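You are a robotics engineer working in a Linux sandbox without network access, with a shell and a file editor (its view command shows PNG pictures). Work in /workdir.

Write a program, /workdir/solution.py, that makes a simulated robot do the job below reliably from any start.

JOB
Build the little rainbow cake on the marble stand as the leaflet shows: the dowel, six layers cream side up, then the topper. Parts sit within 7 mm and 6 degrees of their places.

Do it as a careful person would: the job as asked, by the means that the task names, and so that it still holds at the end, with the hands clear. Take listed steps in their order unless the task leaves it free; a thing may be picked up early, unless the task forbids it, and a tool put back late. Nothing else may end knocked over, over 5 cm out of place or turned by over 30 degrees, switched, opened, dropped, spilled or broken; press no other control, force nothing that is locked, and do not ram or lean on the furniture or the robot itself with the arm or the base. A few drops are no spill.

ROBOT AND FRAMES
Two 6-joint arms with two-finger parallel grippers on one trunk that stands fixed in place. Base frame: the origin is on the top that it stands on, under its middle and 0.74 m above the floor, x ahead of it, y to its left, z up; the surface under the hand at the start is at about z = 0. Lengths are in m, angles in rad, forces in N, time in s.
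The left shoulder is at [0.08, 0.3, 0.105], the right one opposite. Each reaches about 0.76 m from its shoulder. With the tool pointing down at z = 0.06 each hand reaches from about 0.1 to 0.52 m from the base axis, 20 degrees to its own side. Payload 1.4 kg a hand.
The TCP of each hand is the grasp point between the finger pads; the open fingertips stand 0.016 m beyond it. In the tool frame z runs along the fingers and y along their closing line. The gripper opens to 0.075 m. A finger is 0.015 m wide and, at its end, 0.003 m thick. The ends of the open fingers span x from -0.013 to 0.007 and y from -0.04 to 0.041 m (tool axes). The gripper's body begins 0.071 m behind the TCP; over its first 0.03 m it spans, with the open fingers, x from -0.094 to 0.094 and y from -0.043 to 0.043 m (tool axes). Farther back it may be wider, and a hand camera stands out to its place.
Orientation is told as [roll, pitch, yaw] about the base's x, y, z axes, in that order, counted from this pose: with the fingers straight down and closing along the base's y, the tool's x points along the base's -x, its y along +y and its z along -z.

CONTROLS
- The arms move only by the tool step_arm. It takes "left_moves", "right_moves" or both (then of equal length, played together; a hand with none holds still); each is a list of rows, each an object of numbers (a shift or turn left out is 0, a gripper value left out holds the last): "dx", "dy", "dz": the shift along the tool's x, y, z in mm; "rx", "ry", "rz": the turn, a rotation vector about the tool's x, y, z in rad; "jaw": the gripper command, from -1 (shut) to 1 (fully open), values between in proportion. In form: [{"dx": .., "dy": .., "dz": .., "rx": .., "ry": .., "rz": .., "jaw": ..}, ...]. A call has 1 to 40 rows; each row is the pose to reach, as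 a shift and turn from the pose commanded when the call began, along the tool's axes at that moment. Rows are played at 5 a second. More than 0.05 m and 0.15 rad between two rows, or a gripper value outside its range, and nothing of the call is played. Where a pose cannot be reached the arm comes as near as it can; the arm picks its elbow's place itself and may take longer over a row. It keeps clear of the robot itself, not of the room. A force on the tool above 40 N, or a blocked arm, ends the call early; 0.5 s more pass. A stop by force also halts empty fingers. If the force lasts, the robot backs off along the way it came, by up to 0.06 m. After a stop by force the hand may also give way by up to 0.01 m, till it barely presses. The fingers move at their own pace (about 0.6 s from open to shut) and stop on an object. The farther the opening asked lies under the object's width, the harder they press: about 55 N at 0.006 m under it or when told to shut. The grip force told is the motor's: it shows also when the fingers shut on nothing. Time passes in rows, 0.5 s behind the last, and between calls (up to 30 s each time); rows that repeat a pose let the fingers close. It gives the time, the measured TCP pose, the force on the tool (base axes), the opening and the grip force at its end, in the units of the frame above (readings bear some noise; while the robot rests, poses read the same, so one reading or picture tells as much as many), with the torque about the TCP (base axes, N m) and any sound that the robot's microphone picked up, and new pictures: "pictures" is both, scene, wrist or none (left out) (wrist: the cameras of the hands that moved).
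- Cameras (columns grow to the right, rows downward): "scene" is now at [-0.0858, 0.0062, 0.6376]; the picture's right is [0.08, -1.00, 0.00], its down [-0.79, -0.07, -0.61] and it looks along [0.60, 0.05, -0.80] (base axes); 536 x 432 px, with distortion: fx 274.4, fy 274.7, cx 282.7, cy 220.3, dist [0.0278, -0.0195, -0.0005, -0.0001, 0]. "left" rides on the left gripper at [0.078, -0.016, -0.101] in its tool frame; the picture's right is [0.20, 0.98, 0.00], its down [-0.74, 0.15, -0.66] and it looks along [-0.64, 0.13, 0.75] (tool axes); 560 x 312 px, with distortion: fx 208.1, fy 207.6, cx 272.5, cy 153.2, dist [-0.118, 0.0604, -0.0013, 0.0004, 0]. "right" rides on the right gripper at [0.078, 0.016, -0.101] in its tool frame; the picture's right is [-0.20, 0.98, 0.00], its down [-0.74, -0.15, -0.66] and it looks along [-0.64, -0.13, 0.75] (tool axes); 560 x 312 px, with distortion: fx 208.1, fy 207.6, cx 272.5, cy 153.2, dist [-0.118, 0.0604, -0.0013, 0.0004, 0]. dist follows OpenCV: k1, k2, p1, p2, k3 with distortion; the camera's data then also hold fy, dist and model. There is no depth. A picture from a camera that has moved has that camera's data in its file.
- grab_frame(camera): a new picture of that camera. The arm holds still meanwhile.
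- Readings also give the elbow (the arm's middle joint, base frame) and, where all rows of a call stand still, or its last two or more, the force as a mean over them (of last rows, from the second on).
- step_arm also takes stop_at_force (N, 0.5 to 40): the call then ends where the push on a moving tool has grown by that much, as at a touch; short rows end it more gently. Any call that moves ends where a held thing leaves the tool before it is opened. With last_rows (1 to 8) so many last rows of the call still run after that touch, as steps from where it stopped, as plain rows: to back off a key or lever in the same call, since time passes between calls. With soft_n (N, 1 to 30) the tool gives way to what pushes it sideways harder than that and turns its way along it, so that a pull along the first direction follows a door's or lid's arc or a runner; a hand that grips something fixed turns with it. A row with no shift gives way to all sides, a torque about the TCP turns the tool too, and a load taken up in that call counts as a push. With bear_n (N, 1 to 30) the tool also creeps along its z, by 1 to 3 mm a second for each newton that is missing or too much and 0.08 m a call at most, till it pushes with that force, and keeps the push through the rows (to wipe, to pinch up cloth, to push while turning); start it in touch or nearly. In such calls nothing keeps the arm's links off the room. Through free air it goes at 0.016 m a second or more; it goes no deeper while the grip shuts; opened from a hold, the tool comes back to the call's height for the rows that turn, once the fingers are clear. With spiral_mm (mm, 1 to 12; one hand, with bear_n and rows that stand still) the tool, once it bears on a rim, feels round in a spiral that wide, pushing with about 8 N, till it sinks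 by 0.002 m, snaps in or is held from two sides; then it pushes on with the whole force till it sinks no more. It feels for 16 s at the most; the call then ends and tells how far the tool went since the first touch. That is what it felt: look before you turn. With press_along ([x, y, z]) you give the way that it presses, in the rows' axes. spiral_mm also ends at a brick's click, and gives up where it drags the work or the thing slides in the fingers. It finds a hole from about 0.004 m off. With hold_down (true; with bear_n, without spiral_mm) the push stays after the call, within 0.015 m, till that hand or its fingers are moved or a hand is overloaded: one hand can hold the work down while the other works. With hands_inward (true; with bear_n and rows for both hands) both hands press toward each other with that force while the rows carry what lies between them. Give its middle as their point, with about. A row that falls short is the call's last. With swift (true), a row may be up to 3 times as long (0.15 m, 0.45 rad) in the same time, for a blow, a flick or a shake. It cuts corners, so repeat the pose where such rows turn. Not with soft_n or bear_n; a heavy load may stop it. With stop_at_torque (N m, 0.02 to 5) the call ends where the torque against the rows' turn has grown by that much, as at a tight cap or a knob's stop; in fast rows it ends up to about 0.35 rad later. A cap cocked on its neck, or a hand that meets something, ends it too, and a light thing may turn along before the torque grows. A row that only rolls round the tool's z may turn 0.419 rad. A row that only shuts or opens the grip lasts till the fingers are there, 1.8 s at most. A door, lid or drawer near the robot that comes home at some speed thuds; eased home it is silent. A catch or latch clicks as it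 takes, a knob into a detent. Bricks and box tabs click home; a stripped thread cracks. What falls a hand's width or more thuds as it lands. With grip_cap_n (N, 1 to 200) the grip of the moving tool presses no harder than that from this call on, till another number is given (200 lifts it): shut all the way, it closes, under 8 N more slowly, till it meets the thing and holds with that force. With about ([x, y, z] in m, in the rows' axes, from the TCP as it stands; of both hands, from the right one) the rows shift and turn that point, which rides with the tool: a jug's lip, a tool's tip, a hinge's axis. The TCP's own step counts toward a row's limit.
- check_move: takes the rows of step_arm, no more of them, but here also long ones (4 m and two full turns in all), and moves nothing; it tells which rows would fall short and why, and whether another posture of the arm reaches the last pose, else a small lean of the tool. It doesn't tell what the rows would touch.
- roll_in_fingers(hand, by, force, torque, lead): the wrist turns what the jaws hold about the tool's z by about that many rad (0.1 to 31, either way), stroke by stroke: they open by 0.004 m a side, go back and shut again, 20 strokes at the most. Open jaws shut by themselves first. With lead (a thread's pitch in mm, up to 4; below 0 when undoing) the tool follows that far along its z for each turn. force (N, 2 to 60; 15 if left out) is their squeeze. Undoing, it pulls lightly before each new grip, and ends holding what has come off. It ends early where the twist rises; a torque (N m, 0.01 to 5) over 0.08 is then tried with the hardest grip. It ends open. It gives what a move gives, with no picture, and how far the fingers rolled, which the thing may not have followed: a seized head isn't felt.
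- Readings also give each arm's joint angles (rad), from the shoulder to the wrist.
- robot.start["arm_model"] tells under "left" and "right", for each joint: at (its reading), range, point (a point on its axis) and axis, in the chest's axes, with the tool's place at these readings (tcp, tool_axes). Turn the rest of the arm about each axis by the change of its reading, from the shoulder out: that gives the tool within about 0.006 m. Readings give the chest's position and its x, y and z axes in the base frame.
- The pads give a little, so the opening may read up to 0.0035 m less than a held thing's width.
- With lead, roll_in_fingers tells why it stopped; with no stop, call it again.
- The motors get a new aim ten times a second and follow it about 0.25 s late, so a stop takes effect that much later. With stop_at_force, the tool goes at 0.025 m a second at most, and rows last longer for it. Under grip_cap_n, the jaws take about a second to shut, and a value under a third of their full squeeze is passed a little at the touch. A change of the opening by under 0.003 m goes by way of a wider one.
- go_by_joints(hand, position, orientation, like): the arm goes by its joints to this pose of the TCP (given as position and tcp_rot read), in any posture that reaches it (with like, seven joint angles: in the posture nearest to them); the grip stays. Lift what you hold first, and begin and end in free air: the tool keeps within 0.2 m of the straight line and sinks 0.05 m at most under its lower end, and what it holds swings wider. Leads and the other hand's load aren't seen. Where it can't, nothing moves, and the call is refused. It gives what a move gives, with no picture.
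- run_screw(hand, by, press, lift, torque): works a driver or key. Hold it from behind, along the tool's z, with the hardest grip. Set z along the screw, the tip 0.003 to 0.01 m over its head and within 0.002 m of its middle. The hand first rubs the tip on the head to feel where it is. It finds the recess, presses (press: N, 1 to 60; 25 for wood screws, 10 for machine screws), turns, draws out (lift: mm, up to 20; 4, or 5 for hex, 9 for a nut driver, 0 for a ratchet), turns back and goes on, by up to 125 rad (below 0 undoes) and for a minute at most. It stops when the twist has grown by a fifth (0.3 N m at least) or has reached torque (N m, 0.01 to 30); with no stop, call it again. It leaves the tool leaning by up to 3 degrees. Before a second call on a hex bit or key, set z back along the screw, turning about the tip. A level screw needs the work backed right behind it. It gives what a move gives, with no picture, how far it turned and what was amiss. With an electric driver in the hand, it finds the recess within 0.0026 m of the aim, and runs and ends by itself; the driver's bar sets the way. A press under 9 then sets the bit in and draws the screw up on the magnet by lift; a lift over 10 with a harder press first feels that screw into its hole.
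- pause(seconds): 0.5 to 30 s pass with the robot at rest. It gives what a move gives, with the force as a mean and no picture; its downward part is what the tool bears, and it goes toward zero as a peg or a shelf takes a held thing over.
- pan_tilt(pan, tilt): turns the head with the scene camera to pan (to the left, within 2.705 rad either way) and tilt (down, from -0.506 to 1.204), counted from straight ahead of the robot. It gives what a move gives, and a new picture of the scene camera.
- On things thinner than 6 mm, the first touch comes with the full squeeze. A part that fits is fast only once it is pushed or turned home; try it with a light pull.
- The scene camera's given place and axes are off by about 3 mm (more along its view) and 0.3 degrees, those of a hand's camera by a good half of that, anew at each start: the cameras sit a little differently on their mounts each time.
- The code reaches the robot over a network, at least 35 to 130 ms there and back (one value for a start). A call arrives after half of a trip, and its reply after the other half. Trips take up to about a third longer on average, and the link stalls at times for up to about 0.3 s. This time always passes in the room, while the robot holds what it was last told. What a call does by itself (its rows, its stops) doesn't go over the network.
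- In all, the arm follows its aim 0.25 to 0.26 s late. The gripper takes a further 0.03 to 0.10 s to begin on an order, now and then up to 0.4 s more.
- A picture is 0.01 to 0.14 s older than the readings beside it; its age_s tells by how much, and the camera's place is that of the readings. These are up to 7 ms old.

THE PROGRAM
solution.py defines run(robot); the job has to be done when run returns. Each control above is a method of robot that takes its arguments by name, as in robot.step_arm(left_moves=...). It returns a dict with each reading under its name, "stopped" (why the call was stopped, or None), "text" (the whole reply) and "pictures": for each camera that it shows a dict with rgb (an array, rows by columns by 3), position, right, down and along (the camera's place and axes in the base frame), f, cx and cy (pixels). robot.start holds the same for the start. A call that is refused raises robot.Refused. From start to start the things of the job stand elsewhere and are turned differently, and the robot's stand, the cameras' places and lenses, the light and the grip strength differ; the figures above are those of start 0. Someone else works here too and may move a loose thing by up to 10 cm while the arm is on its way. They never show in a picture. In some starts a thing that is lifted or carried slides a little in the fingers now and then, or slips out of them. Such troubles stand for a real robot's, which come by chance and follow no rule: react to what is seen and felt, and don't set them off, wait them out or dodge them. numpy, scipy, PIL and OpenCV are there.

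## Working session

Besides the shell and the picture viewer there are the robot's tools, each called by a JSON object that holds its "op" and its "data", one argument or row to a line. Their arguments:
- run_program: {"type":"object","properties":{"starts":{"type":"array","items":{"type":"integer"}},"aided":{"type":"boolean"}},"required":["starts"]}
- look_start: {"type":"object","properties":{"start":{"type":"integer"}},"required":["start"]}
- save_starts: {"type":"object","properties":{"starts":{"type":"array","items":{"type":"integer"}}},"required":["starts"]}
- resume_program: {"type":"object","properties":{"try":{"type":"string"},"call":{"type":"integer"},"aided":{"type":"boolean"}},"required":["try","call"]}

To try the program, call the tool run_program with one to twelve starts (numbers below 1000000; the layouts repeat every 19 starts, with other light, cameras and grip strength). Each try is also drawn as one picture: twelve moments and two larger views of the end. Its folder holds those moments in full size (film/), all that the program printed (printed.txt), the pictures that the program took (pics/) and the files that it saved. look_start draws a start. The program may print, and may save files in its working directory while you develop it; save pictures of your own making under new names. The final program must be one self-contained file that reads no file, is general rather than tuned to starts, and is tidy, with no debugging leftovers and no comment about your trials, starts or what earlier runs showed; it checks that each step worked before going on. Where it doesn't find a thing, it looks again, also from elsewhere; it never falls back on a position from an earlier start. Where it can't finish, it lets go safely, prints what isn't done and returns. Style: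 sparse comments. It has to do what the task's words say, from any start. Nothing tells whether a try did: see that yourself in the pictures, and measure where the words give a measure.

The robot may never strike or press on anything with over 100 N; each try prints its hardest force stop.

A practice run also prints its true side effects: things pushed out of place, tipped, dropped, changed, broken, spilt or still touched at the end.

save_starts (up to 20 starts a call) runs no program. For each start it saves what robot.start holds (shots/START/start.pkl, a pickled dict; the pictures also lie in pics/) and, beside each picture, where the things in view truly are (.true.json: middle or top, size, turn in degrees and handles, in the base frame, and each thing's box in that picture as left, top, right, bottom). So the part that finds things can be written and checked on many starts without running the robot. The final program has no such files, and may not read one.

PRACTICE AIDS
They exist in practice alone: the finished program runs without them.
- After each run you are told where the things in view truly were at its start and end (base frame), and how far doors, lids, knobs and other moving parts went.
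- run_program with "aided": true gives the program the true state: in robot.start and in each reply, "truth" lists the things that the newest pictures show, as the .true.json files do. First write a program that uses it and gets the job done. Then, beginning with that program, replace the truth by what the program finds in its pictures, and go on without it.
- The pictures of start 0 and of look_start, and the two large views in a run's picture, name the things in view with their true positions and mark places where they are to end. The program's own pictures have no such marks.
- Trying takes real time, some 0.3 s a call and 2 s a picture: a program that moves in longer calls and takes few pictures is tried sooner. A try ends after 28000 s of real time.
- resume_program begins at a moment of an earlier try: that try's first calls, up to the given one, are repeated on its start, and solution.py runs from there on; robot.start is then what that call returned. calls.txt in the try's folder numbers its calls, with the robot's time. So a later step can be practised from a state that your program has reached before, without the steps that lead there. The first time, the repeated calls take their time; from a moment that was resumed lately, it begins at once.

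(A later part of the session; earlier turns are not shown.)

View /workdir/v/a.png

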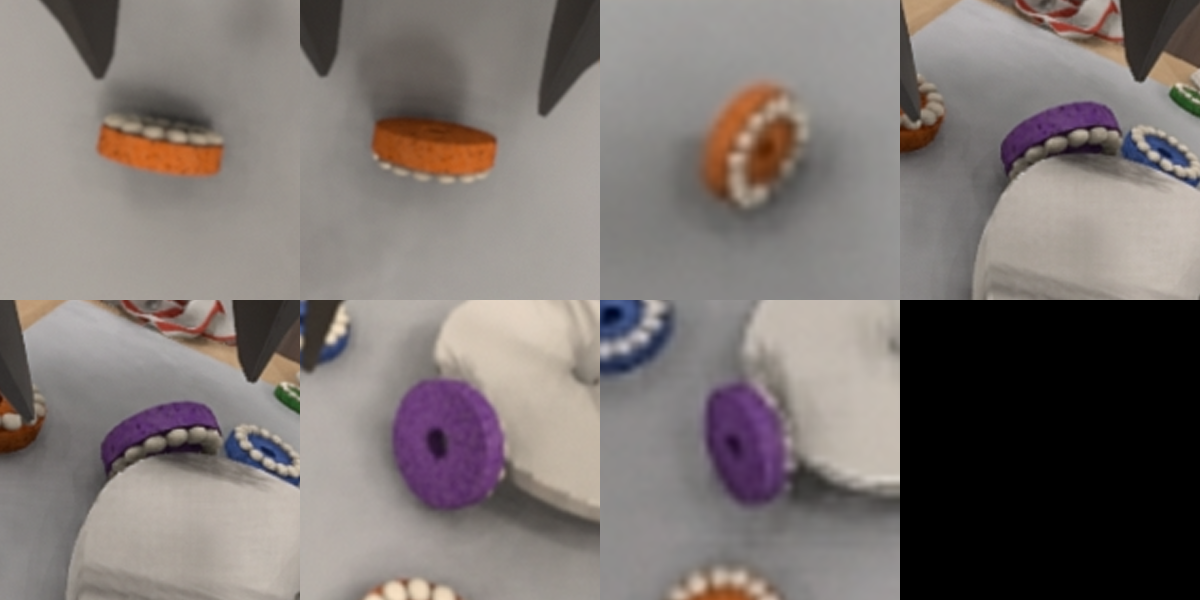

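```bash
cd /workdir && wc -l src/*.py && cat build.sh && cat src/job.py
```

```text
   299 src/arm.py
    80 src/cam.py
    31 src/exp_base.py
    30 src/exp_drop.py
    26 src/exp_meet.py
     5 src/exp_one.py
    21 src/exp_self.py
    13 src/exp_top.py
   332 src/find.py
   483 src/job.py
   156 src/kin.py
   145 src/parts.py
   146 src/plan.py
    62 src/rec.py
   253 src/render.py
    91 src/room.py
    29 src/solid.py
    87 src/topper.py
  2289 total
#!/bin/bash
cd /workdir/src; cat kin.py solid.py cam.py render.py find.py $(ls topper.py 2>/dev/null) arm.py room.py parts.py plan.py job.py rec.py $@ > ../solution.py; cd ..; python3 -m py_compile solution.py


PARKED = (-0.45, 0.25, 0.19, 0.5, 0.0)
LOOKOUTS = [(0.1, 0.2, 0.16, 0.3, 0.9), (0.6, 0.2, 0.15, 0.22, -0.6), (0.75, 0.24, 0.17, 0.55, 0.1)]


def posture(arm, inward, reach, z, lean, twist):
    """Joint angles for a pose told from the arm's foot, the same for both arms but mirrored."""
    sense = -np.sign(arm.chain.foot[1])
    p = np.r_[arm.chain.foot[:2], z] + turn(UP, sense * inward)[:, 0] * reach
    return arm.solve(pose(tool_axes(sense * (inward + twist), lean), p), 0.01)


class Baker:
    def __init__(self, robot):
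        self.rig = Rig(robot)
        self.arms, self.room = self.rig.arms, Room(self.rig)
        self.calibration = Calibration(self.arms)
        self.parts = [Dowel("dowel", 0), *(Layer(name, k) for k, name in enumerate(ORDER, 1)), Topper("topper", len(ORDER) + 1)]
        self.placed = 0
        self.marks, self.mouths, self.practised = {}, {}, set()
        self.busy = self.hold = self.width = self.grasp_cost = None

    def hindered(self, arm, goal, opening):
        other = self.rig.other(arm)
        return apart(arm.body(goal, opening), other.body(other.q)) < 0.025 or self.room.route(arm, goal, opening)[1] > 0.006

    def go(self, arm, goal, opening=None, insist=True):
        """Travel through free air; with insist, the other arm makes way if it has to."""
        if not reached(goal):
            raise Trouble("a pose is out of reach")
        if np.abs(goal - arm.aim).max() < 0.02 and abs((opening or arm.opening) - arm.opening) < 0.003:
            return
        other, widest = self.rig.other(arm), max(opening or 0, arm.opening)
        if insist and self.hindered(arm, goal, widest):
            self.go(other, posture(other, *PARKED), insist=False)
        rows, lack = self.room.route(arm, goal, widest)
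        if lack > 0:
            log('way', arm.side, len(rows), 'lack', mm(lack))
        if lack > 0.02:
            raise Trouble("there is no clear way")
        self.rig.move(arm, rows, goal, opening=opening)

    def park(self):
        for arm in sorted(self.arms, key=lambda arm: arm is self.busy):
            if arm.aim is not None and self.room.board:
                self.go(arm, posture(arm, *PARKED), insist=False)
            self.rig.anchor(arm, posture(arm, *PARKED))

    def mouth(self):
        return self.calibration.x[self.marks["mouth"]].copy()

    def note_cake(self, stand):
        things, self.room.stand = self.room.things, stand
        things["stand"] = Cylinder(pose(p=stand * [1, 1, 0]), STAND_R, STAND_TOP)
        if self.placed:
            things["dowel"] = Cylinder(pose(p=stand), 0.009, POLE)
            crown = (self.placed == len(self.parts)) * (TOPPER_H - PIN_L - LAYER_H)
            things["cake"] = Cylinder(pose(p=stand), LAYER_R, (self.placed - 1) * LAYER_H + crown)

    def note_part(self, part, T):
        middle = apply(T, part.middle)
        R = swing(T[:3, 2], UP) @ T[:3, :3] if T[2, 2] > np.cos(part.plumb) else T[:3, :3]
        part.T = pose(R, middle - R @ part.middle)
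        self.room.things[part.name] = part.solid()

    def note_layers(self, view, layers, gate):
        """Keep the loose layers as solids and as landmarks; one that lies farther off than gate has been moved."""
        sighted = []
        for name, found in layers.items():
            top, mark = apply(found.T, SPONGE_H * UP), self.marks.get(name)
            if name in ORDER[:max(self.placed - (self.hold is None), 0)] or found.match < 0.85 and mark:
                continue
            if mark is None or norm(top - self.calibration.x[mark]) > gate + 0.15 * norm(top - view.T[:3, 3]) ** 2:
                log('new place of', name, mm(found.p))
                level = 0.003 if -0.008 < self.room.off_board(top) < 0.04 or view.arm else 0.0007
                self.marks[name] = self.calibration.landmark(top, [0.006, 0.006, level])
                self.room.things[name] = Cylinder(found.T, LAYER_R, LAYER_H)
                if name in ORDER:
                    self.note_part(self.parts[1 + ORDER.index(name)], found.T)
            sighted.append((self.marks[name], top, True))
        if view.arm:
            self.calibration.add(view, sighted)

    def covered(self, view, skip, more=()):
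        """Mask of the things that are known."""
        hulls = [*more, *(solid.hull for name, solid in self.room.things.items() if name not in (*skip, "trunk", "leaflet"))]
        mask = np.any([masked(view, hull) for hull in hulls if apply(inv(view.T), hull)[:, 2].min() > 0.02], 0)
        return ndimage.binary_dilation(mask | view.robot, iterations=2)

    def take_stock(self, view):
        """Enter the furniture, the stand and the layers that a picture of the scene camera shows."""
        room, board, leaflet = self.room, find_board(view), find_leaflet(view)
        if board:
            room.board = Box(shifted(board.T, -0.05 * UP), BOARD_HALF + 0.05 * UP)
        if leaflet:
            room.things["leaflet"] = leaflet
        view.screen = self.rig.screen = room.things.get("leaflet")
        stand = room.board and find_stand(view, room)
        log('stock', board and (mm(board.p), round(board.match, 2)), leaflet and mm(leaflet.hull.mean(0)), stand and (mm(stand.p), round(stand.match, 2)))
        if stand and (room.stand is None or norm(stand.p - room.stand) > 0.015):
            self.note_cake(stand.p)
            self.marks["mouth"] = self.calibration.landmark(stand.p + (self.placed > 0) * POLE * UP, [0.007, 0.007, 0.0007])
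            self.practised.clear()
        if room.board and room.stand is not None:
            self.note_layers(view, find_layers(view, room, ([0.01, 0.01, 0.0005], 0.2)), -0.06)
            cloth = find_cloth(view, self.covered(view, ["cloth"]))
            if cloth:
                room.things["cloth"] = cloth
            return True

    def search(self, part, view):
        """Of the places that have proved empty, only the last one gets a second look."""
        found = part.search(view, self.room, self.covered(view, [part.name, "stand", "rest"], part.empty[:-1]))
        log('search', part.name, found and (mm(found.p), mm(found.axis)), truth(part))
        if found:
            self.note_part(part, found.T)
        return found

    def lookouts(self):
        """Pictures of the table from the head and then, once the arms are calibrated, from the hands."""
        self.park()
        for pan in (0.0, -0.5, 0.5):
            view = self.rig.overlook(pan)
            if self.take_stock(view):
                yield view
        if not self.room.board or self.room.stand is None:
            raise Trouble("the board with the stand is not to be seen")
        for arm, spec in itertools.product(self.arms, LOOKOUTS * bool(self.calibration.sightings)):
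            self.go(arm, posture(arm, *spec), NARROW)
            yield self.rig.look(arm)

    def survey(self, *wanted):
        """Look from one place after another till the wanted parts are found."""
        for view in self.lookouts():
            wanted = [part for part in wanted if not self.search(part, view)]
            if not wanted:
                return True

    def calibrate(self):
        views = {arm: [] for arm in self.arms}
        for spec in LOOKOUTS:
            paths = {arm: spaced(arm, [arm.aim, posture(arm, *spec)]) for arm in views}
            self.rig.play({arm: np.vstack([path, path[-1]]) for arm, path in paths.items()})
            for arm in views:
                views[arm].append(self.rig.look(arm))
        for arm in views:
            arm.find_mount(views[arm])
            for view in views[arm]:
                layers = find_layers(view, self.room)
                self.note_layers(view, {name: layers[name] for name in layers if name in self.marks}, 0.07)
        self.calibration.solve((200, 50, 20, 10, 5, 5))

    def inspect(self, arm, part):
        """Measure the part from close by."""
        view = self.rig.look(arm)
        layers = find_layers(view, self.room)
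        self.note_layers(view, layers, 0.016)
        self.calibration.solve()
        before, view.T = view.T, arm.tool() @ arm.mount
        found = Fit(view.T @ inv(before) @ layers[part.name].T) if part.name in layers else part.spot(view, part.T)
        log('spot', mm(view.T[:3, 3] - before[:3, 3]), found and (mm(found.p), mm(found.axis), round(found.match, 2)), 'was', mm(part.T[:3, 3]), truth(part))
        part.empty = [] if found else [*part.empty, part.solid().hull]
        if not found:
            raise Trouble("it is not where it was")
        self.note_part(part, found.T)

    def tell_ends(self, dowel):
        """Look along a fallen dowel to learn which end has the bore."""
        middle, axis = apply(dowel.T, dowel.middle), dowel.T[:3, 2]
        for arm in sorted(self.arms, key=lambda arm: -abs(unit(middle - arm.chain.foot) @ axis)):
            other = self.rig.other(arm)
            q = self.room.viewpoint(arm, middle, along(axis, [-0.07, 0.07]), other.body(other.q), across(axis), 0.6)
            if q is None:
                continue
            self.go(arm, q, NARROW)
            view = self.rig.look(arm)
            found = dowel.spot(view, dowel.T)
            facing = found and unit(view.T[:3, 3] - middle) @ found.axis
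            if found and abs(facing) > 0.3:
                flip = pose(turn(AHEAD, np.pi), DOWEL_L * UP)
                T = found.T if facing > 0 else found.T @ flip
                log('ends', arm.side, round(facing, 2), round(found.match, 2), round(bore_darkness(view, T), 2))
                return self.note_part(dowel, T if bore_darkness(view, T) > 0.22 else T @ flip)
        raise Trouble("its ends are not to be seen")

    def approach(self, part, planner):
        """Hover where the best grasp begins and measure the part from there; returns that grasp's index."""
        arm = None
        for reluctance in (0, 0.7, 1.5, 3, 6):
            option = planner.choose(arm, reluctance)
            if option.arm is None:
                raise Trouble("there is no way to grasp it")
            tool, opening = part.T @ part.grasps[option.index], gape(part.widths[option.index])
            change = part.backed(tool) - option.arm.tool()
            log('choose', part.name, option.arm.side, round(option.cost, 2), 'lean', round(part.lean[option.index], 2), 'width', mm([opening, part.grips[option.index]]), 'q', option.arm.solve(tool))
            if option.arm is arm and norm(change[:3, 3]) < 0.03 and np.abs(change).max() < 0.3:
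                if abs(arm.opening - opening) > 0.004:
                    self.rig.grip(arm, opening)
                return option.index
            arm = self.busy = option.arm
            other = self.rig.other(arm)
            if apart(other.body(other.q), arm.body(planner.stations(arm, tool), WIDE)) < 0.05:
                self.go(other, posture(other, *PARKED), insist=False)
            self.go(arm, arm.solve(part.backed(tool), 0.04), opening)
            self.inspect(arm, part)
        raise Trouble("it does not stay in one place")

    def pick(self, part, planner):
        index = self.approach(part, planner)
        rig, arm, grasp, width = self.rig, self.busy, part.grasps[index], part.grips[index]
        part.missed.append(part.T @ grasp)
        far, near = (part.backed(part.T @ grasp, share) for share in (0.7, 0.17))
        rows = np.vstack([line(arm, arm.tool(), far), line(arm, far, near)])
        for tolerance in (0.0033, 0.0037, 0.0045, 0.0055):
            rig.settle(arm, shaken(np.vstack([rows, line(arm, arm.tool(rows[-1]), part.T @ grasp, 0.0025)])))
            view = rig.look(arm)
            found = part.spot(view, part.T) if part.number == 0 else part.track(view, part.T, 0.008)
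            moved = found and apply(found.T, part.middle) - apply(part.T, part.middle)
            if not found or norm(moved) > 0.025 or norm(found.axis - part.T[:3, 2]) > 0.35:
                log('at grasp', found and (mm(moved), mm(found.axis), round(found.match, 2)), truth(part))
                raise Trouble("it is not between the fingers")
            if norm(moved) > 0.01 and self.room.distance(arm, arm.body(arm.q) + moved, [part.name]).min() < 0:
                raise Trouble("it lies too near to something else")
            part.T = shifted(part.T, moved)
            off, rows = (inv(arm.tool()) @ part.T @ grasp)[:3, 3], [arm.q]
            log('at grasp', mm(found.p), mm(found.axis), round(found.match, 2), 'off', mm(off), 'lag', mm(arm.aim - arm.q), truth(part))
            if np.abs(off * [1.1, 0.8, 1]).max() < tolerance:
                break
        else:
            raise Trouble("the fingers do not get round it")
        if part.number == 0 and part.lies():
            self.lower(arm.tool(), 0.008)
        hold = shifted(inv(arm.tool()) @ part.T, -off[1] * LEFT)
        rig.grip(arm, 0)
        log('opening', mm(arm.opening), truth(part))
        if abs(arm.opening + 0.0013 - width) > 0.002 + 0.07 * width:
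            raise Trouble("the fingers missed it")
        self.width, self.grasp_cost, part.missed = arm.opening, part.costs[index], []
        self.note_hold(part, hold)
        self.room.things.pop(part.name, None)
        self.marks.pop(part.name, None)
        rig.glide(arm, shifted(arm.tool(), part.lift * UP), 0.006)

    def note_hold(self, part, hold):
        self.hold = hold
        self.busy.load = np.zeros((0, 3)) if hold is None else apply(hold, part.shape.hull)

    def lower(self, goal, most):
        """Slide down to the goal, and on by at most that much till the part bears; returns how far it stays above."""
        arm = self.busy
        for beyond in np.minimum(np.arange(0.005, most + 0.006, 0.007), most):
            rows = line(arm, arm.tool(), shifted(goal, -beyond * UP), 0.005)
            self.rig.move(arm, shaken(np.vstack([rows, [rows[-1]] * 4])))
            above = (arm.tool() - goal)[2, 3]
            log('lowered', mm((arm.tool() - goal)[:3, 3]), 'beyond', mm(beyond))
            if above + beyond > 0.0025:
                break
        return above

    def release(self, part):
        arm = self.busy
        T = arm.tool()
        self.rig.grip(arm, gape(self.width))
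        self.note_hold(part, None)
        self.rig.glide(arm, part.backed(T), 0.01)

    def lay_down(self, part, T):
        arm = self.busy
        log('lay down at', mm(T[:3, 3]), mm(T[:3, 2]))
        self.go(arm, arm.solve(shifted(T @ inv(self.hold), part.lift * UP), 0.04))
        self.lower(T @ inv(self.hold), 0.012)
        T = arm.tool() @ self.hold
        self.release(part)
        self.note_part(part, T)

    def sight(self, part, reach, first):
        """Where both hands' cameras show the held part and the mouth of its place, in the holding arm's frame.

        At first the mouth may lie outside the holding hand's picture; the third result tells whether both saw it.
        """
        arm, seen, mouths, views, sure = self.busy, [], [], [], True
        T = arm.tool() @ self.hold
        for a in (arm, self.rig.other(arm)):
            view = self.rig.look(a)
            found = part.track(view, shifted(T, self.mouths[a] - self.mouths[arm]), 0.014 if a is arm else reach + 0.004)
            if not found:
                raise Trouble(f"the {a.side} hand does not see it in the fingers")
            T, hull = found.T, apply(found.T, part.shape.hull)
            mouth = find_mouth(view, part.number, self.mouths[a], reach, ndimage.binary_dilation(masked(view, hull), iterations=3))
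            if first and a is arm and not (mouth and view.project(mouth.p)[1] > 8):
                mouth, sure = Fit(pose(p=self.mouths[a])), False
            if not mouth:
                raise Trouble(f"the {a.side} hand does not see its place")
            self.mouths[a] = mouth.p
            log('  ', a.side, 'held', mm(found.p), mm(found.axis), round(found.match, 2), 'mouth', mm(mouth.p), mm(mouth.axis), round(mouth.match, 2))
            seen.append(found), mouths.append(mouth), views.append(view)
        if part.number == 0 and seen[1].p[2] - mouths[1].p[2] > 0.018:
            seen[1] = Fit(slide_to_end(views[1], seen[1].T))
        rays, to = ([found.p - view.T[:3, 3] for found, view in zip(fits, views)] for fits in (mouths, seen))
        sides = np.vstack([across(np.array(rays)), np.cross(across(rays[1]), unit(rays[1]))])
        offset = np.linalg.solve(sides, (sides * [*to, to[1]]).sum(1))
        axis, before = unit(np.cross(*np.cross([found.axis for found in seen], rays))), (arm.tool() @ self.hold)[:3, 2]
        change = axis * np.sign(axis[2]) - before
        axis = before + change * max(0.5, 1 - 0.02 / norm(change))
        rise = np.cross(sides[0], unit(rays[0]))
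        slid = rise @ (to[0] - offset)
        log('   resid', mm(slid))
        if abs(slid) > 0.015:
            raise Trouble("the hands' cameras disagree on where it is")
        now = pose(swing(seen[0].axis, axis) @ seen[0].T[:3, :3], seen[0].p - slid / rise[2] * UP)
        self.note_hold(part, inv(arm.tool()) @ now)
        self.mouths[arm], self.views = now[:3, 3] - offset, views
        return now, self.mouths[arm], sure

    def in_line(self, part):
        """Whether both hands' cameras show the held part upright and in line with its place."""
        T = self.busy.tool() @ self.hold
        for arm in self.arms:
            view = self.rig.look(arm)
            found = part.track(view, shifted(T, self.mouths[arm] - self.mouths[self.busy]), 0.01)
            side = across(self.mouths[arm] - view.T[:3, 3])
            log('   in line', arm.side, found and (mm((found.p - self.mouths[arm]) @ side), mm(found.axis @ side), mm(found.p - self.mouths[arm])[2], round(found.match, 2)))
            if not found or abs((found.p - self.mouths[arm]) @ side) > 0.004 or abs(found.axis @ side) > 0.2:
                return False
        return True

    def engage(self, part):
        """Line the part up over the mouth and sink it a little way in, by the shoulder alone so that it keeps its line."""
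        rig, arm, sure = self.rig, self.busy, False
        for attempt in range(9):
            now, mouth, sure = self.sight(part, 0.01 if sure else 0.03, attempt == 0)
            offset, upright = now[:3, 3] - mouth, swing(now[:3, 2], UP) @ now[:3, :3]
            _, joints, axes = arm.chain.frames(arm.q)
            sink = np.cross(axes[1], now[:3, 3] - joints[1])
            miss = offset - sink * offset[2] / sink[2]
            log('offset', mm(offset), 'miss', mm(miss[:2]), 'axis', mm(now[:2, 2]), 'mouth', mm(mouth), truth(part), truth(self.parts[0]) if part.number else '')
            level = norm(now[:2, 2]) < 0.05 + 0.005 * attempt
            if sure and level and norm(miss) < 0.0012 + 0.0001 * attempt and offset[2] < NEAR + 0.009:
                before, q = arm.tool(), arm.aim.copy()
                q[1] = arm.q[1] + STICTION[1] + (offset[2] + 0.01) / -sink[2]
                rig.move(arm, np.linspace(arm.aim, q, 9)[1:], q)
                depth = mouth[2] - (arm.tool() @ self.hold)[2, 3]
                log('sunk to', mm(depth), 'lag', mm(arm.aim - arm.q))
                if depth > 0.0055 and self.in_line(part):
                    return pose(upright, mouth)
                rig.move(arm, np.linspace(arm.aim, arm.solve(shifted(before, 0.008 * UP), 0), 4)[1:])
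            goal = pose(upright, mouth + sink * NEAR / sink[2]) @ inv(self.hold)
            rig.settle(arm, shaken(line(arm, arm.tool(), goal)))
        raise Trouble("it will not go in")

    def place(self, part, planner, misses):
        """Put the held part in its place, or else lay it down for a better grasp."""
        rig, arm, watcher = self.rig, self.busy, self.rig.other(self.busy)
        grasps, widths, regrasp = inv(self.hold)[None], np.array([self.width]), misses >= 2
        direct = planner.seat(arm, grasps, widths)
        direct.cost += self.grasp_cost
        layover = planner.layover(arm, grasps, widths, np.zeros(1)) if regrasp or direct.cost > EASY else Option()
        log('seat cost', round(direct.cost, 2), 'layover', round(layover.cost, 2))
        if layover.cost < min(direct.cost + regrasp * HARD, HOPELESS):
            return self.lay_down(part, layover.T)
        if misses >= 4 or np.isinf(direct.cost):
            self.lay_down(part, planner.set_aside(arm, self.hold))
            raise Trouble("it cannot be put in place with this grasp")
        seat = direct.T
        down, over = part.reach_down(grasps[0]), shifted(seat, HOVER * UP)
        tools = shifted(seat, along(UP, [HOVER, -down / 2, -down]))
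        busy = arm.body(arm.solve(np.vstack([tools, part.backed(tools[1:])]), -1), gape(self.width))
        viewpoint = self.room.viewpoint(watcher, planner.mouth, part.watched, busy, planner.mouth - (seat @ arm.mount)[:3, 3], part.slope)
        if viewpoint is None:
            raise Trouble("the other hand has nowhere to watch from")
        if not self.hindered(watcher, viewpoint, watcher.opening):
            self.go(watcher, viewpoint, NARROW, insist=False)
        self.go(arm, arm.solve(over, 0.04))
        self.go(watcher, viewpoint, NARROW, insist=False)
        self.mouths = {a: planner.mouth for a in self.arms}
        if (arm, type(part)) in self.practised:
            rig.settle(arm, shaken(line(arm, arm.tool(), shifted(seat, (NEAR + 0.004) * UP))))
        T = self.engage(part)
        for view in self.views:
            self.calibration.add(view, [(self.marks["mouth"], self.mouths[view.arm], view.arm is arm)])
        down = part.reach_down(inv(self.hold))
        above = self.lower(shifted(T, -down * UP) @ inv(self.hold), 0.012 * (down >= part.depth))
        if down - above < min(0.014, down - 0.005):
            raise Trouble("it does not slide home")
        self.release(part)
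        if not self.confirm(part):
            raise Trouble("it does not sit in its place")
        self.practised.add((arm, type(part)))
        return True

    def confirm(self, part):
        for arm in (self.rig.other(self.busy), self.busy):
            view = self.rig.look(arm)
            miss = part.seat_miss(view, self.mouths[arm])
            log('confirm', arm.side, miss is not None and mm(miss), truth(part))
            if miss is not None and norm(np.cross(miss, unit(self.mouths[arm] - view.T[:3, 3]))) < 0.007:
                return True

    def get_clear(self, part):
        """Draw the busy hand back from whatever it is at."""
        arm = self.busy
        if self.hold is not None and arm.opening < 0.5 * self.width:
            self.note_hold(part, None)
        if self.hold is not None:
            lack = (self.mouth()[2] if self.mouths else BOARD + 0.03) + 0.03 - (arm.tool() @ self.hold)[2, 3]
            if lack > 0.01:
                self.rig.glide(arm, shifted(arm.tool(), lack * UP))
        elif arm and self.room.distance(arm, apply(arm.tool(), 0.01 * UP)) < 0.02:
            self.width = max(arm.opening, 0.01)
            self.release(part)

    def recover(self, part):
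        """Get clear after a failed step and look round; tells whether the part is in its place after all."""
        self.get_clear(part)
        if self.hold is None and self.mouths and self.confirm(part):
            self.park()
            return True
        self.mouths = {}
        if not self.survey(*[part] * (self.hold is None)):
            part.empty = []
            raise Trouble("it is nowhere to be seen")
        if self.hold is None and part.number == 0 and part.lies():
            self.tell_ends(part)

    def add(self, part):
        failed, misses = part.T is None, 0
        for whim in (0, 0, 0.25, -0.25, 0, 0.45, -0.45, 0.1, -0.1, 0.3, -0.3, 0):
            self.arms[0].whim = self.arms[1].whim = whim * failed
            try:
                if failed and self.recover(part):
                    return True
                failed, planner = False, Planner(self.room, part, self.mouth())
                if self.hold is None:
                    misses = 0
                    self.pick(part, planner)
                if self.place(part, planner, misses):
                    return True
            except Trouble as trouble:
                failed, misses = True, misses + 1
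                print(f"{part.name}: {trouble}")
                log('TROUBLE', part.name, trouble, truth(part))
                trouble_hook(self)

    def prepare(self):
        self.survey(self.parts[0], self.parts[-1])
        self.calibrate()

    def leave(self):
        """Put down what is still held and take the hands away."""
        if self.placed < len(self.parts) and self.busy:
            part = self.parts[self.placed]
            self.get_clear(part)
            if self.hold is not None:
                self.lay_down(part, Planner(self.room, part, self.mouth()).set_aside(self.busy, self.hold))
        self.park()

    def build(self):
        ready = self.room.stand is not None or persist(self.prepare)
        while ready and self.placed < len(self.parts) and self.add(self.parts[self.placed]):
            self.room.things.pop(self.parts[self.placed].name, None)
            self.placed, self.mouths = self.placed + 1, {}
            self.calibration.solve()
            if self.placed == 1:
                self.marks["mouth"] = self.calibration.landmark(self.mouth() + POLE * UP, [0.003, 0.003, 0.001])
            self.note_cake(self.mouth() - POLE * UP)
            checkpoint(self)
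        persist(self.leave)
        left = [part.name for part in self.parts[self.placed:]]
        print("Not put in place: " + ", ".join(left) if left else "The cake is built.")


def persist(step):
    for _ in range(3):
        try:
            step()
            return True
        except Trouble as trouble:
            print(trouble)


def run(robot):
    Baker(robot).build()
```

```bash
cd /workdir && cat src/arm.py src/room.py
```

```text
# One finger's outline in the tool's axes, y counted from its pad.
TIP_BACK, TIP_PAD, TIP_OUT = (-0.0065, 0, 0.016), (0.0063, 0, 0.016), (0.0063, 0.0027, 0.016)
WAIST, SHOULDER, BACK = (0.0068, 0.0071, -0.0114), (0.0069, 0.0232, -0.05), (-0.0463, 0, -0.04)
ROOT_PAD, ROOT_OUT, ROOT_BACK = (0.007, 0, -0.071), (0.007, 0.025, -0.071), (-0.068, 0, -0.071)
WIDE, NARROW, PALM = 0.075, 0.004, -0.066
# The command's lead at which each joint breaks free; the signs keep the tool's own swing small.
STICTION = np.array([0.012, 0.024, -0.027, 0.026, 0.022, 0.016])
WEIGHTS = np.array([0, 0, 11, 7, 2.5, 4, 8])
LEVERS = (np.triu(np.tile(WEIGHTS, (7, 1))) - np.diag(np.cumsum(WEIGHTS[::-1])[::-1]))[:6]
ERROR_MEAN = np.r_[np.zeros(18), [-0.004, -0.001, -0.001, -0.004, -0.004, -0.005], np.zeros(6)]
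ERROR_SPREAD = np.repeat([0.05, 0.05, 0.02, 0.02, 0.008, 0.008, 0.002, 0.002, 0.001, 0.004], 3)


def on_finger(points, opening, side):
    return (np.array(points) + [0, opening / 2, 0]) * [1, side, 1]


def hand_points():
    """Points on the shut hand's surface in the tool's axes, and how each moves as it opens."""
    edges = [(TIP_BACK, ROOT_BACK), (TIP_PAD, ROOT_PAD), (TIP_OUT, WAIST), (WAIST, SHOULDER), (SHOULDER, ROOT_OUT),
             ((-0.0065, 0.0027, 0.016), (-0.075, 0.022, -0.071)), (ROOT_OUT, (-0.075, 0.022, -0.071))]
    finger = np.vstack([np.linspace(a, b, 1 + int(norm(np.subtract(a, b)) / 0.016), False) for a, b in edges])
    body = grid(np.linspace(-0.094, 0.007, 5), np.linspace(-0.045, 0.045, 4), (-0.07, -0.1)).T
    wrist = np.vstack([ring(0.04, z, 8) - [0.044, 0, 0] for z in (-0.13, -0.165, -0.2)])
    camera = np.vstack([grid((0.07, 0.097), (-0.03, 0, 0.03), (-0.09, -0.125)).T, grid((0.03, 0.05), [0], [-0.105]).T])
    points = np.vstack([finger, finger * [1, -1, 1], body, wrist, camera])
    return points, along(LEFT, np.repeat([0.5, -0.5, 0], [len(finger), len(finger), len(points) - 2 * len(finger)]))


HAND, HAND_OPENS = hand_points()
HAND_CORNERS = np.vstack([grid([0.097], (-0.03, 0.03), (-0.09, -0.125)).T, grid((-0.094, 0.007), (-0.045, 0.045), [-0.07]).T])
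HAND_OUTLINE = np.vstack([HAND_CORNERS, (0.097, 0, -0.09), *(on_finger([TIP_OUT, SHOULDER, BACK], WIDE, side) for side in (1, -1))])


class Arm:
    """One arm. Joint angles are as read; tool() and solve() add the errors that the pictures have shown."""

    def __init__(self, side, start):
        chest = pose(np.array(start["chest axes"]).T, start["chest position"])
        self.side, self.chain = side, Chain(start["arm_model"][side], chest)
        self.errors, self.aim, self.load, self.whim = ERROR_MEAN.copy(), None, np.zeros((0, 3)), 0.0
        foot = pose(p=self.chain.foot * [1, 1, 0])
        self.base = [Box(foot, [0.047, 0.11, 0.06]), Cylinder(shifted(foot, 0.008 * AHEAD), 0.058, 0.11)]
        self.shoulder = Cylinder(shifted(foot, 0.008 * AHEAD), 0.053, 0.16)
        self.read(start)
        self.lens = View(start["pictures"][side])
        self.told_mount = self.mount = inv(self.chain.fk(self.q)) @ self.lens.told
        self.droop = np.array([0.002, 0.002, 0.006, 0, 0, 0.001])

    def read(self, reply):
        axes = Rotation.from_euler("xyz", reply[self.side + "_tcp_rot"]).as_matrix() @ TOOL_DOWN
        self.q = self.chain.ik(pose(axes, reply[self.side + "_position"]))
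        self.opening = reply[self.side + "_opening"]
        self.lag = np.zeros(6) if self.aim is None else np.clip((self.aim - self.q) / np.abs(0.6 * STICTION), -1, 1)

    def terms(self, q, lag=0.0):
        """How zero offset, gain, sag and backlash add to the joint angles."""
        T, points, axes = self.chain.frames(q)
        masses = np.concatenate([points, apply(T, [-0.035, 0, -0.09])[..., None, :]], -2)
        torque = (np.cross(UP, LEVERS @ masses) * axes).sum(-1)
        return np.stack(np.broadcast_arrays(1.0, q - self.chain.at, torque, lag), -2)

    def slack(self, terms):
        return (terms * self.errors[:24].reshape(4, 6)).sum(-2)

    def twist(self):
        return pose(rot(self.errors[27:]), self.errors[24:27])

    def tool(self, q=None):
        q, lag = (self.q, self.lag) if q is None else (q, 0.0)
        return self.chain.fk(q + self.slack(self.terms(q, lag))) @ self.twist()

    def solve(self, T, margin=0.07):
        """Joint angles for a pose or a stack of them; NaN where they are out of reach."""
        q = true = self.chain.ik(T @ inv(self.twist()))
        for _ in range(3):
            q = true - self.slack(self.terms(q))
        return np.where(self.leeway(q).min(-1, keepdims=True) > margin, q, np.nan)

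    def own_room(self, q):
        """How far the hand keeps from the arm's own base and upper link."""
        T, joints, _ = self.chain.frames(q)
        link = norm(np.linspace(joints[..., 1, :], joints[..., 2, :], 6) - apply(T, self.mount[:3, 3])).min(0) - 0.064
        return np.min([link, *(solid.distance(apply(T, HAND_OUTLINE)).min(-1) for solid in self.base)], 0)

    def leeway(self, q):
        joints = np.minimum(q - np.maximum(self.chain.low, [-1.6, -1.3, 0.3, -2, 0.25, -3]),
                            np.minimum(self.chain.high, [2.0, 2, 2.8, 2, 2.9, 3]) - q)
        return np.concatenate([joints, self.own_room(q)[..., None] / 0.085], -1)

    def strain(self, q):
        """How awkward a posture is; whim turns the wrist's favourite one."""
        tight = np.maximum(1 - self.leeway(q) / [0.3, 0.3, 0.6, 0.3, 0.3, 0.3, 0.3], 0)
        strain = tight ** 2 @ [1, 1, 1, 1, 1, 1, 3] + 0.6 * (q[..., 4] - np.pi / 2 - self.whim) ** 2 + 0.2 * (q[..., 5] - 2 * self.whim) ** 2
        return np.where(np.isnan(strain), np.inf, strain)

    def body(self, q, opening=None):
        """Points on the hand, the links and the load, in the base frame."""
        T, joints = self.tool(q), self.chain.frames(q)[1]
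        spine = np.concatenate([np.linspace(joints[..., i, :], joints[..., i + 1, :], 5, axis=-2) for i in (1, 2)], -2)
        links = (spine[..., None, :] + 0.04 * np.vstack([np.eye(3), -np.eye(3)])).reshape(q.shape[:-1] + (60, 3))
        hand = HAND + np.multiply.outer(self.opening if opening is None else opening, HAND_OPENS)
        return np.concatenate([apply(T, hand), links, apply(T, self.load)], -2)

    def own_mask(self, opening):
        mask = np.zeros((self.lens.h, self.lens.w), np.uint8)
        pieces = [[TIP_BACK, TIP_PAD, TIP_OUT, WAIST, ROOT_PAD, ROOT_BACK], [WAIST, SHOULDER, ROOT_OUT, ROOT_PAD, BACK]]
        pieces = [on_finger(p, opening, side) for p in pieces for side in (1, -1)]
        for piece in pieces + [grid((0.007, -0.07), (-0.05, 0.05), (PALM, -0.1)).T]:
            corners = self.lens.pixels(apply(inv(self.mount), piece)).round().astype(np.int32)
            cv2.fillConvexPoly(mask, cv2.convexHull(corners), 1)
        return cv2.dilate(mask, np.ones((5, 5))) > 0

    def view(self, picture):
        view = View(picture)
        self.q = self.chain.ik(view.told @ inv(self.told_mount))
        view.arm, view.q, view.lag, view.opening = self, self.q, self.lag, self.opening
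        view.T = self.tool() @ self.mount
        view.robot |= self.own_mask(self.opening)
        return view

    def find_mount(self, views):
        """Shift the camera on its mount till the fingers' edges lie where the pictures show them."""
        edges = [(BACK, TIP_BACK, 6), (TIP_PAD, TIP_OUT, 2), (TIP_OUT, WAIST, 3), (WAIST, SHOULDER, 5)]
        points, ahead = [], []
        for side in (1, -1):
            for a, b, n in edges:
                a, b = on_finger([a, b], views[0].opening, side)
                points.extend(np.linspace(a, b, n + 2)[1:-1])
                ahead.extend([unit(b - a) * side * 1e-4] * n)

        def drawn(shift, offset=0):
            return self.lens.pixels(apply(inv(shifted(self.told_mount, shift * 1e-3)), np.add(points, offset)))

        shift = np.zeros(3)
        for reach in (9, 4):
            uv = drawn(shift)
            normal = unit(drawn(shift, ahead) - uv)[:, ::-1] * [1, -1]
            steps = np.arange(-reach, reach, 0.25)
            u, v = np.moveaxis(uv[:, None] + steps[:, None] * normal[:, None], -1, 0).astype(np.float32)
            profile = np.mean([cv2.remap(view.rgb.max(-1), u, v, cv2.INTER_LINEAR) for view in views], 0)
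            seen = uv + steps[ndimage.gaussian_filter1d(profile, 3, order=1).argmax(1), None] * normal
            shift = least_squares(lambda s: np.r_[((drawn(s) - seen) * normal).sum(1) / 0.4, s / 1.5], shift,
                                  loss="soft_l1").x
        self.mount = shifted(self.told_mount, shift * 1e-3)


class Calibration:
    """Fits both arms' errors and the places of landmarks to all that the hand cameras have seen."""

    def __init__(self, arms):
        self.arms, self.sightings = arms, []
        self.mean, self.spread = np.tile(ERROR_MEAN, 2), np.tile(ERROR_SPREAD, 2)
        self.x = self.mean.copy()

    def landmark(self, p, spread):
        self.mean, self.spread, self.x = np.r_[self.mean, p], np.r_[self.spread, spread], np.r_[self.x, p]
        return slice(len(self.x) - 3, len(self.x))

    def add(self, view, marks):
        """marks: (landmark, place as the view shows it, whether its size told its distance)."""
        if marks:
            marks = [(mark, apply(inv(view.T), p), ranged) for mark, p, ranged in marks]
            self.sightings.append((view.arm, view.q, view.arm.terms(view.q, view.lag), marks))

    def solve(self, tolerances=(20, 8, 4, 4)):
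        for tolerance in tolerances:
            H = np.diag(self.spread ** -2)
            g = H @ (self.mean - self.x)
            for arm, q, terms, marks in self.sightings:
                T, joints = arm.chain.jacobian(q + arm.slack(terms))
                camera, first = T @ arm.twist() @ arm.mount, 30 * self.arms.index(arm)
                effects = np.c_[np.tile(joints, 4) * terms.ravel(), np.kron(np.eye(2), T[:3, :3])]
                J, miss, play = np.zeros((3 * len(marks), len(self.x))), [], []
                for rows, (mark, local, ranged) in zip(np.split(J, len(marks)), marks):
                    far, ray = norm(local), unit(camera[:3, :3] @ local)
                    depth = np.outer(ray, ray)
                    W = (np.eye(3) - depth) / (0.002 * far) + ranged * depth / (0.025 * far ** 2 + 0.005 * far)
                    p = apply(camera, local if ranged else unit(local) * norm(self.x[mark] - camera[:3, 3]))
                    W /= np.sqrt(1 + (norm(W @ (self.x[mark] - p)) / tolerance) ** 2)
                    moved = W @ np.c_[np.eye(3), np.cross(p - T[:3, 3], np.eye(3))]
                    rows[:, first:first + 30], rows[:, mark] = moved @ effects, -W
                    miss.extend(W @ (self.x[mark] - p))
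                    play.extend(moved @ joints * 0.0015)
                weighted = J.T @ np.linalg.inv(np.eye(len(J)) + np.dot(play, np.transpose(play)))
                H, g = H + weighted @ J, g + weighted @ miss
            self.x = self.x + np.linalg.solve(H, g)
            self.arms[0].errors, self.arms[1].errors = self.x[:30], self.x[30:60]


class Trouble(Exception):
    """A step did not work."""


class Rig:
    """Plays joint paths through step_arm and keeps track of what was commanded."""

    def __init__(self, robot):
        self.robot, self.screen = robot, None
        self.arms = [Arm(side, robot.start) for side in ("left", "right")]

    def other(self, arm):
        return self.arms[1 - self.arms.index(arm)]

    def call(self, control, **arguments):
        try:
            reply = getattr(self.robot, control)(**arguments)
        except self.robot.Refused as refusal:
            raise Trouble(f"refused: {refusal}") from refusal
        for arm in self.arms:
            arm.read(reply)
        return reply

    def anchor(self, arm, q):
        """Command an absolute pose, so that the rows that follow have a known origin."""
        arm.aim = np.clip(q, arm.chain.low + 0.01, arm.chain.high - 0.01)
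        T = arm.chain.fk(arm.aim)
        angles = Rotation.from_matrix(T[:3, :3] @ TOOL_DOWN).as_euler("xyz")
        self.call("go_by_joints", hand=arm.side, position=T[:3, 3].tolist(), orientation=angles.tolist(),
                  like=np.insert(arm.aim, 2, 0).tolist())

    def play(self, paths, opening=None):
        """Follow a path for each arm; the fingers go to the opening over the last rows."""
        if any(np.isnan(path).any() for path in paths.values()):
            raise Trouble("a move is out of reach")
        count = max(len(path) for path in paths.values())
        for first in range(0, count, 40):
            moves, before, numbers = {}, [arm.aim for arm in paths], range(first, min(first + 40, count))
            for arm, path in paths.items():
                path = np.take(path, numbers, 0, mode="clip")
                steps, arm.aim = inv(arm.chain.fk(arm.aim)) @ arm.chain.fk(path), path[-1]
                rows = np.c_[steps[:, :3, 3] * 1000, rotvec(steps[:, :3, :3])].tolist()
                for number, row in zip(numbers, rows):
                    row += [] if opening is None or number < count - 4 else [float(2 * opening / WIDE - 1)]
                moves[arm.side + "_moves"] = [dict(zip(("dx", "dy", "dz", "rx", "ry", "rz", "jaw"), row)) for row in rows]
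            try:
                reply = self.call("step_arm", **moves)
            except Trouble:
                for arm, aim in zip(paths, before):
                    arm.aim = aim
                raise
            if reply["stopped"] or "out of reach" in reply["text"]:
                for arm in self.arms:
                    arm.aim = arm.q
                raise Trouble(reply["stopped"] or "a move fell short")

    def move(self, arm, *paths, opening=None):
        self.play({arm: np.vstack(paths)}, opening)

    def settle(self, arm, *paths):
        """Follow the paths, then let a dying swing leave the joints at their end despite friction."""
        rows = np.vstack(paths)
        aim = rows[-1] - arm.droop
        self.move(arm, rows[:-1] - arm.droop, shaken([aim] * 18, 1.25, 0.45), aim)
        arm.droop += 0.4 * np.clip(np.nan_to_num(arm.solve(arm.tool(), -1) - rows[-1]), -0.006, 0.006)

    def glide(self, arm, goal, step=0.008):
        """Go straight toward the goal, as far as the arm reaches."""
        rows = line(arm, arm.tool(), goal, step)
        rows = rows[np.logical_and.accumulate(reached(rows))]
        if len(rows):
            self.move(arm, shaken(rows))

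    def grip(self, arm, opening):
        self.move(arm, [arm.aim] * 2, opening=opening)

    def look(self, arm):
        view = arm.view(self.robot.grab_frame(camera=arm.side)["pictures"][arm.side])
        view.screen = self.screen
        return view

    def overlook(self, pan):
        return View(self.call("pan_tilt", pan=pan, tilt=0.95)["pictures"]["scene"])


def spaced(arm, corners, step=0.035, angle=0.11):
    """Joint rows through these corners, no farther apart than a row may be."""
    rows = []
    for a, b in zip(corners, corners[1:]):
        poses = arm.chain.fk(np.linspace(a, b, 9))
        moves = inv(poses[:-1]) @ poses[1:]
        most = max(norm(moves[:, :3, 3]).max() / step, norm(rotvec(moves[:, :3, :3])).max() / angle)
        rows.extend(np.linspace(a, b, int(np.ceil(8 * most - 0.02)) + 1)[1:])
    return np.array(rows[:-1] + [corners[-1]])


def line(arm, start, goal, step=0.008):
    """Joint rows that carry the tool straight from one pose to another."""
    shift, twist = goal[:3, 3] - start[:3, 3], rotvec(goal[:3, :3] @ start[:3, :3].T)
    parts = np.linspace(0, 1, 2 + int(max(norm(shift) / step, norm(twist) / 0.03)))[1:]
    return arm.solve(pose(turn(twist, parts) @ start[:3, :3], start[:3, 3] + along(shift, parts)), 0.03)


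def shaken(rows, first=1.0, last=1.0):
    """The same rows with a swing laid over them that keeps the joints from sticking."""
    sides = (-1) ** (np.arange(len(rows)) // 2)
    return np.vstack([rows + along(STICTION, np.linspace(first, last, len(rows)) * sides), rows[-1]])


def apart(points, others):
    return np.minimum(cKDTree(others.reshape(-1, 3)).query(points, distance_upper_bound=0.1)[0].min(-1), 0.1)


class Room:
    """The board, the stand and the other solids on the table, by name."""

    def __init__(self, rig):
        self.rig, self.board, self.stand = rig, None, None
        self.things = {"trunk": Cylinder(np.eye(4), 0.035, 0.7), "trunk foot": Cylinder(np.eye(4), 0.058, 0.08)}

    def height(self, points):
        return np.minimum(points[..., 2], self.board.distance(points))

    def distance(self, arm, points, skip=()):
        other = self.rig.other(arm)
        solids = [solid for name, solid in self.things.items() if name not in skip] + [*other.base, other.shoulder]
        return np.min([solid.distance(points) for solid in solids], 0)

    def off_board(self, p):
        return outside(np.abs(apply(self.board.back, p))[..., :2] - BOARD_HALF[:2])

    def landing(self, view, p, height):
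        """Where the line of sight to p is that high over the stand, the board or the table."""
        uv = view.project(p)
        p = view.at_height(uv, STAND_TOP + height)
        if self.stand is not None and norm((p - self.stand)[:2]) < STAND_R:
            return p
        outward = self.off_board(view.at_height(uv, BOARD + height))
        return view.at_height(uv, height + BOARD * np.clip(1 - outward / 0.035, 0, 1))

    def rested(self, view, shape, found):
        """The same fit, moved along the line of sight till the thing rests on what is under it."""
        middle = apply(found.T, shape.middle)
        height = middle[2] - apply(found.T, shape.hull)[:, 2].min()
        return Fit(shifted(found.T, self.landing(view, middle, height) - middle), found.match)

    def room_for(self, arm, q, opening, others):
        body = arm.body(q, opening)
        return np.minimum(np.minimum(self.distance(arm, body), self.height(body)).min(-1), apart(body, others) - 0.013)

    def raised(self, arm, q, z, inward):
        T = arm.tool(q)
        out, side, _ = turn(UP, arm.chain.bearing(T[:3, 3])).T
        p = T[:3, 3] + max(z - T[2, 3], 0) * UP - inward * out
        found = arm.solve(pose(turn(-side, np.arange(0, 1.0, 0.12)) @ T[:3, :3], p), 0.03)
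        return found[reached(found)][0] if reached(found).any() else q

    def route(self, arm, goal, opening, wanted=0.028):
        """The shortest way to the goal that keeps clear, and by how much it fails to."""
        ends, other = np.array([arm.aim, goal]), self.rig.other(arm)
        others = other.body(other.q)
        places, rooms = arm.tool(ends)[:, :3, 3], self.room_for(arm, ends, opening, others)
        detours = [[self.raised(arm, q, z, inward) for inward in (0, 0.06, 0.13)] for z in (0, 0.09, 0.13, 0.17, 0.21, 0.26)
                   for q in ends]
        ways = [[arm.aim, a, b, goal] for leaving, coming in zip(detours[::2], detours[1::2]) for a in leaving for b in coming]
        lengths = norm(np.diff(arm.chain.fk(np.array(ways))[..., :3, 3], axis=1)).sum(1)
        best = None, np.inf
        for i in np.argsort(lengths):
            rows = spaced(arm, ways[i], 0.015, 0.1)
            gone = norm(arm.tool(rows)[:, None, :3, 3] - places)
            need = np.minimum(wanted, (rooms - 0.004 + 0.22 * gone).min(1))
            lack = max((need - self.room_for(arm, rows, opening, others)).max(), -3 * arm.own_room(rows).min())
            if lack < best[1]:
                best = spaced(arm, ways[i]), lack
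            if lack <= 0:
                break
        return best

    def viewpoint(self, arm, target, points, busy, beside, slope):
        """Joint angles at which this hand's camera sees the points round a target from the side, clear of the busy arm."""
        around, far, rise, pan, dip = grid(np.linspace(-0.8, 0.8, 9), (0.19, 0.215, 0.24, 0.28), slope + np.array([-0.12, 0, 0.12]),
                                           np.linspace(-0.5, 0.5, 5), (0.05, 0.18, 0.3))
        heading = arm.chain.bearing(target) + around
        rays = turn(UP, heading) @ turn(LEFT, rise) @ AHEAD
        R = tool_axes(heading + pan, 0.85 - rise + dip)
        tools = pose(R, target - along(rays, far) - R @ arm.mount[:3, 3])
        q = arm.solve(tools)
        uv = arm.lens.pixels(apply(inv(tools @ arm.mount), target + points))
        free = ndimage.distance_transform_edt(np.pad(~arm.own_mask(NARROW)[1:-1, 1:-1], 1))
        shown = ndimage.map_coordinates(free, [uv[..., 1], uv[..., 0]], order=0).min(-1)
        costs = arm.strain(q) + 15 * far + 4 * (across(rays) @ across(beside)) ** 4 + 25 * (rise - slope) ** 2
        i = np.flatnonzero(reached(q) & (shown > 14))
        room = self.room_for(arm, q[i], NARROW, busy)
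        if not (room > 0.008).any():
            return None
        j = np.argmin(costs[i] + (np.maximum(0.04 - room, 0) / 0.01) ** 2)
        log('viewpoint', arm.side, len(i), [float(x[i[j]].round(2)) for x in (around, far, rise, pan, dip)], 'room', mm(room[j]), 'cos', (across(rays[i[j]]) @ across(beside)).round(2))
        return q[i[j]]
```

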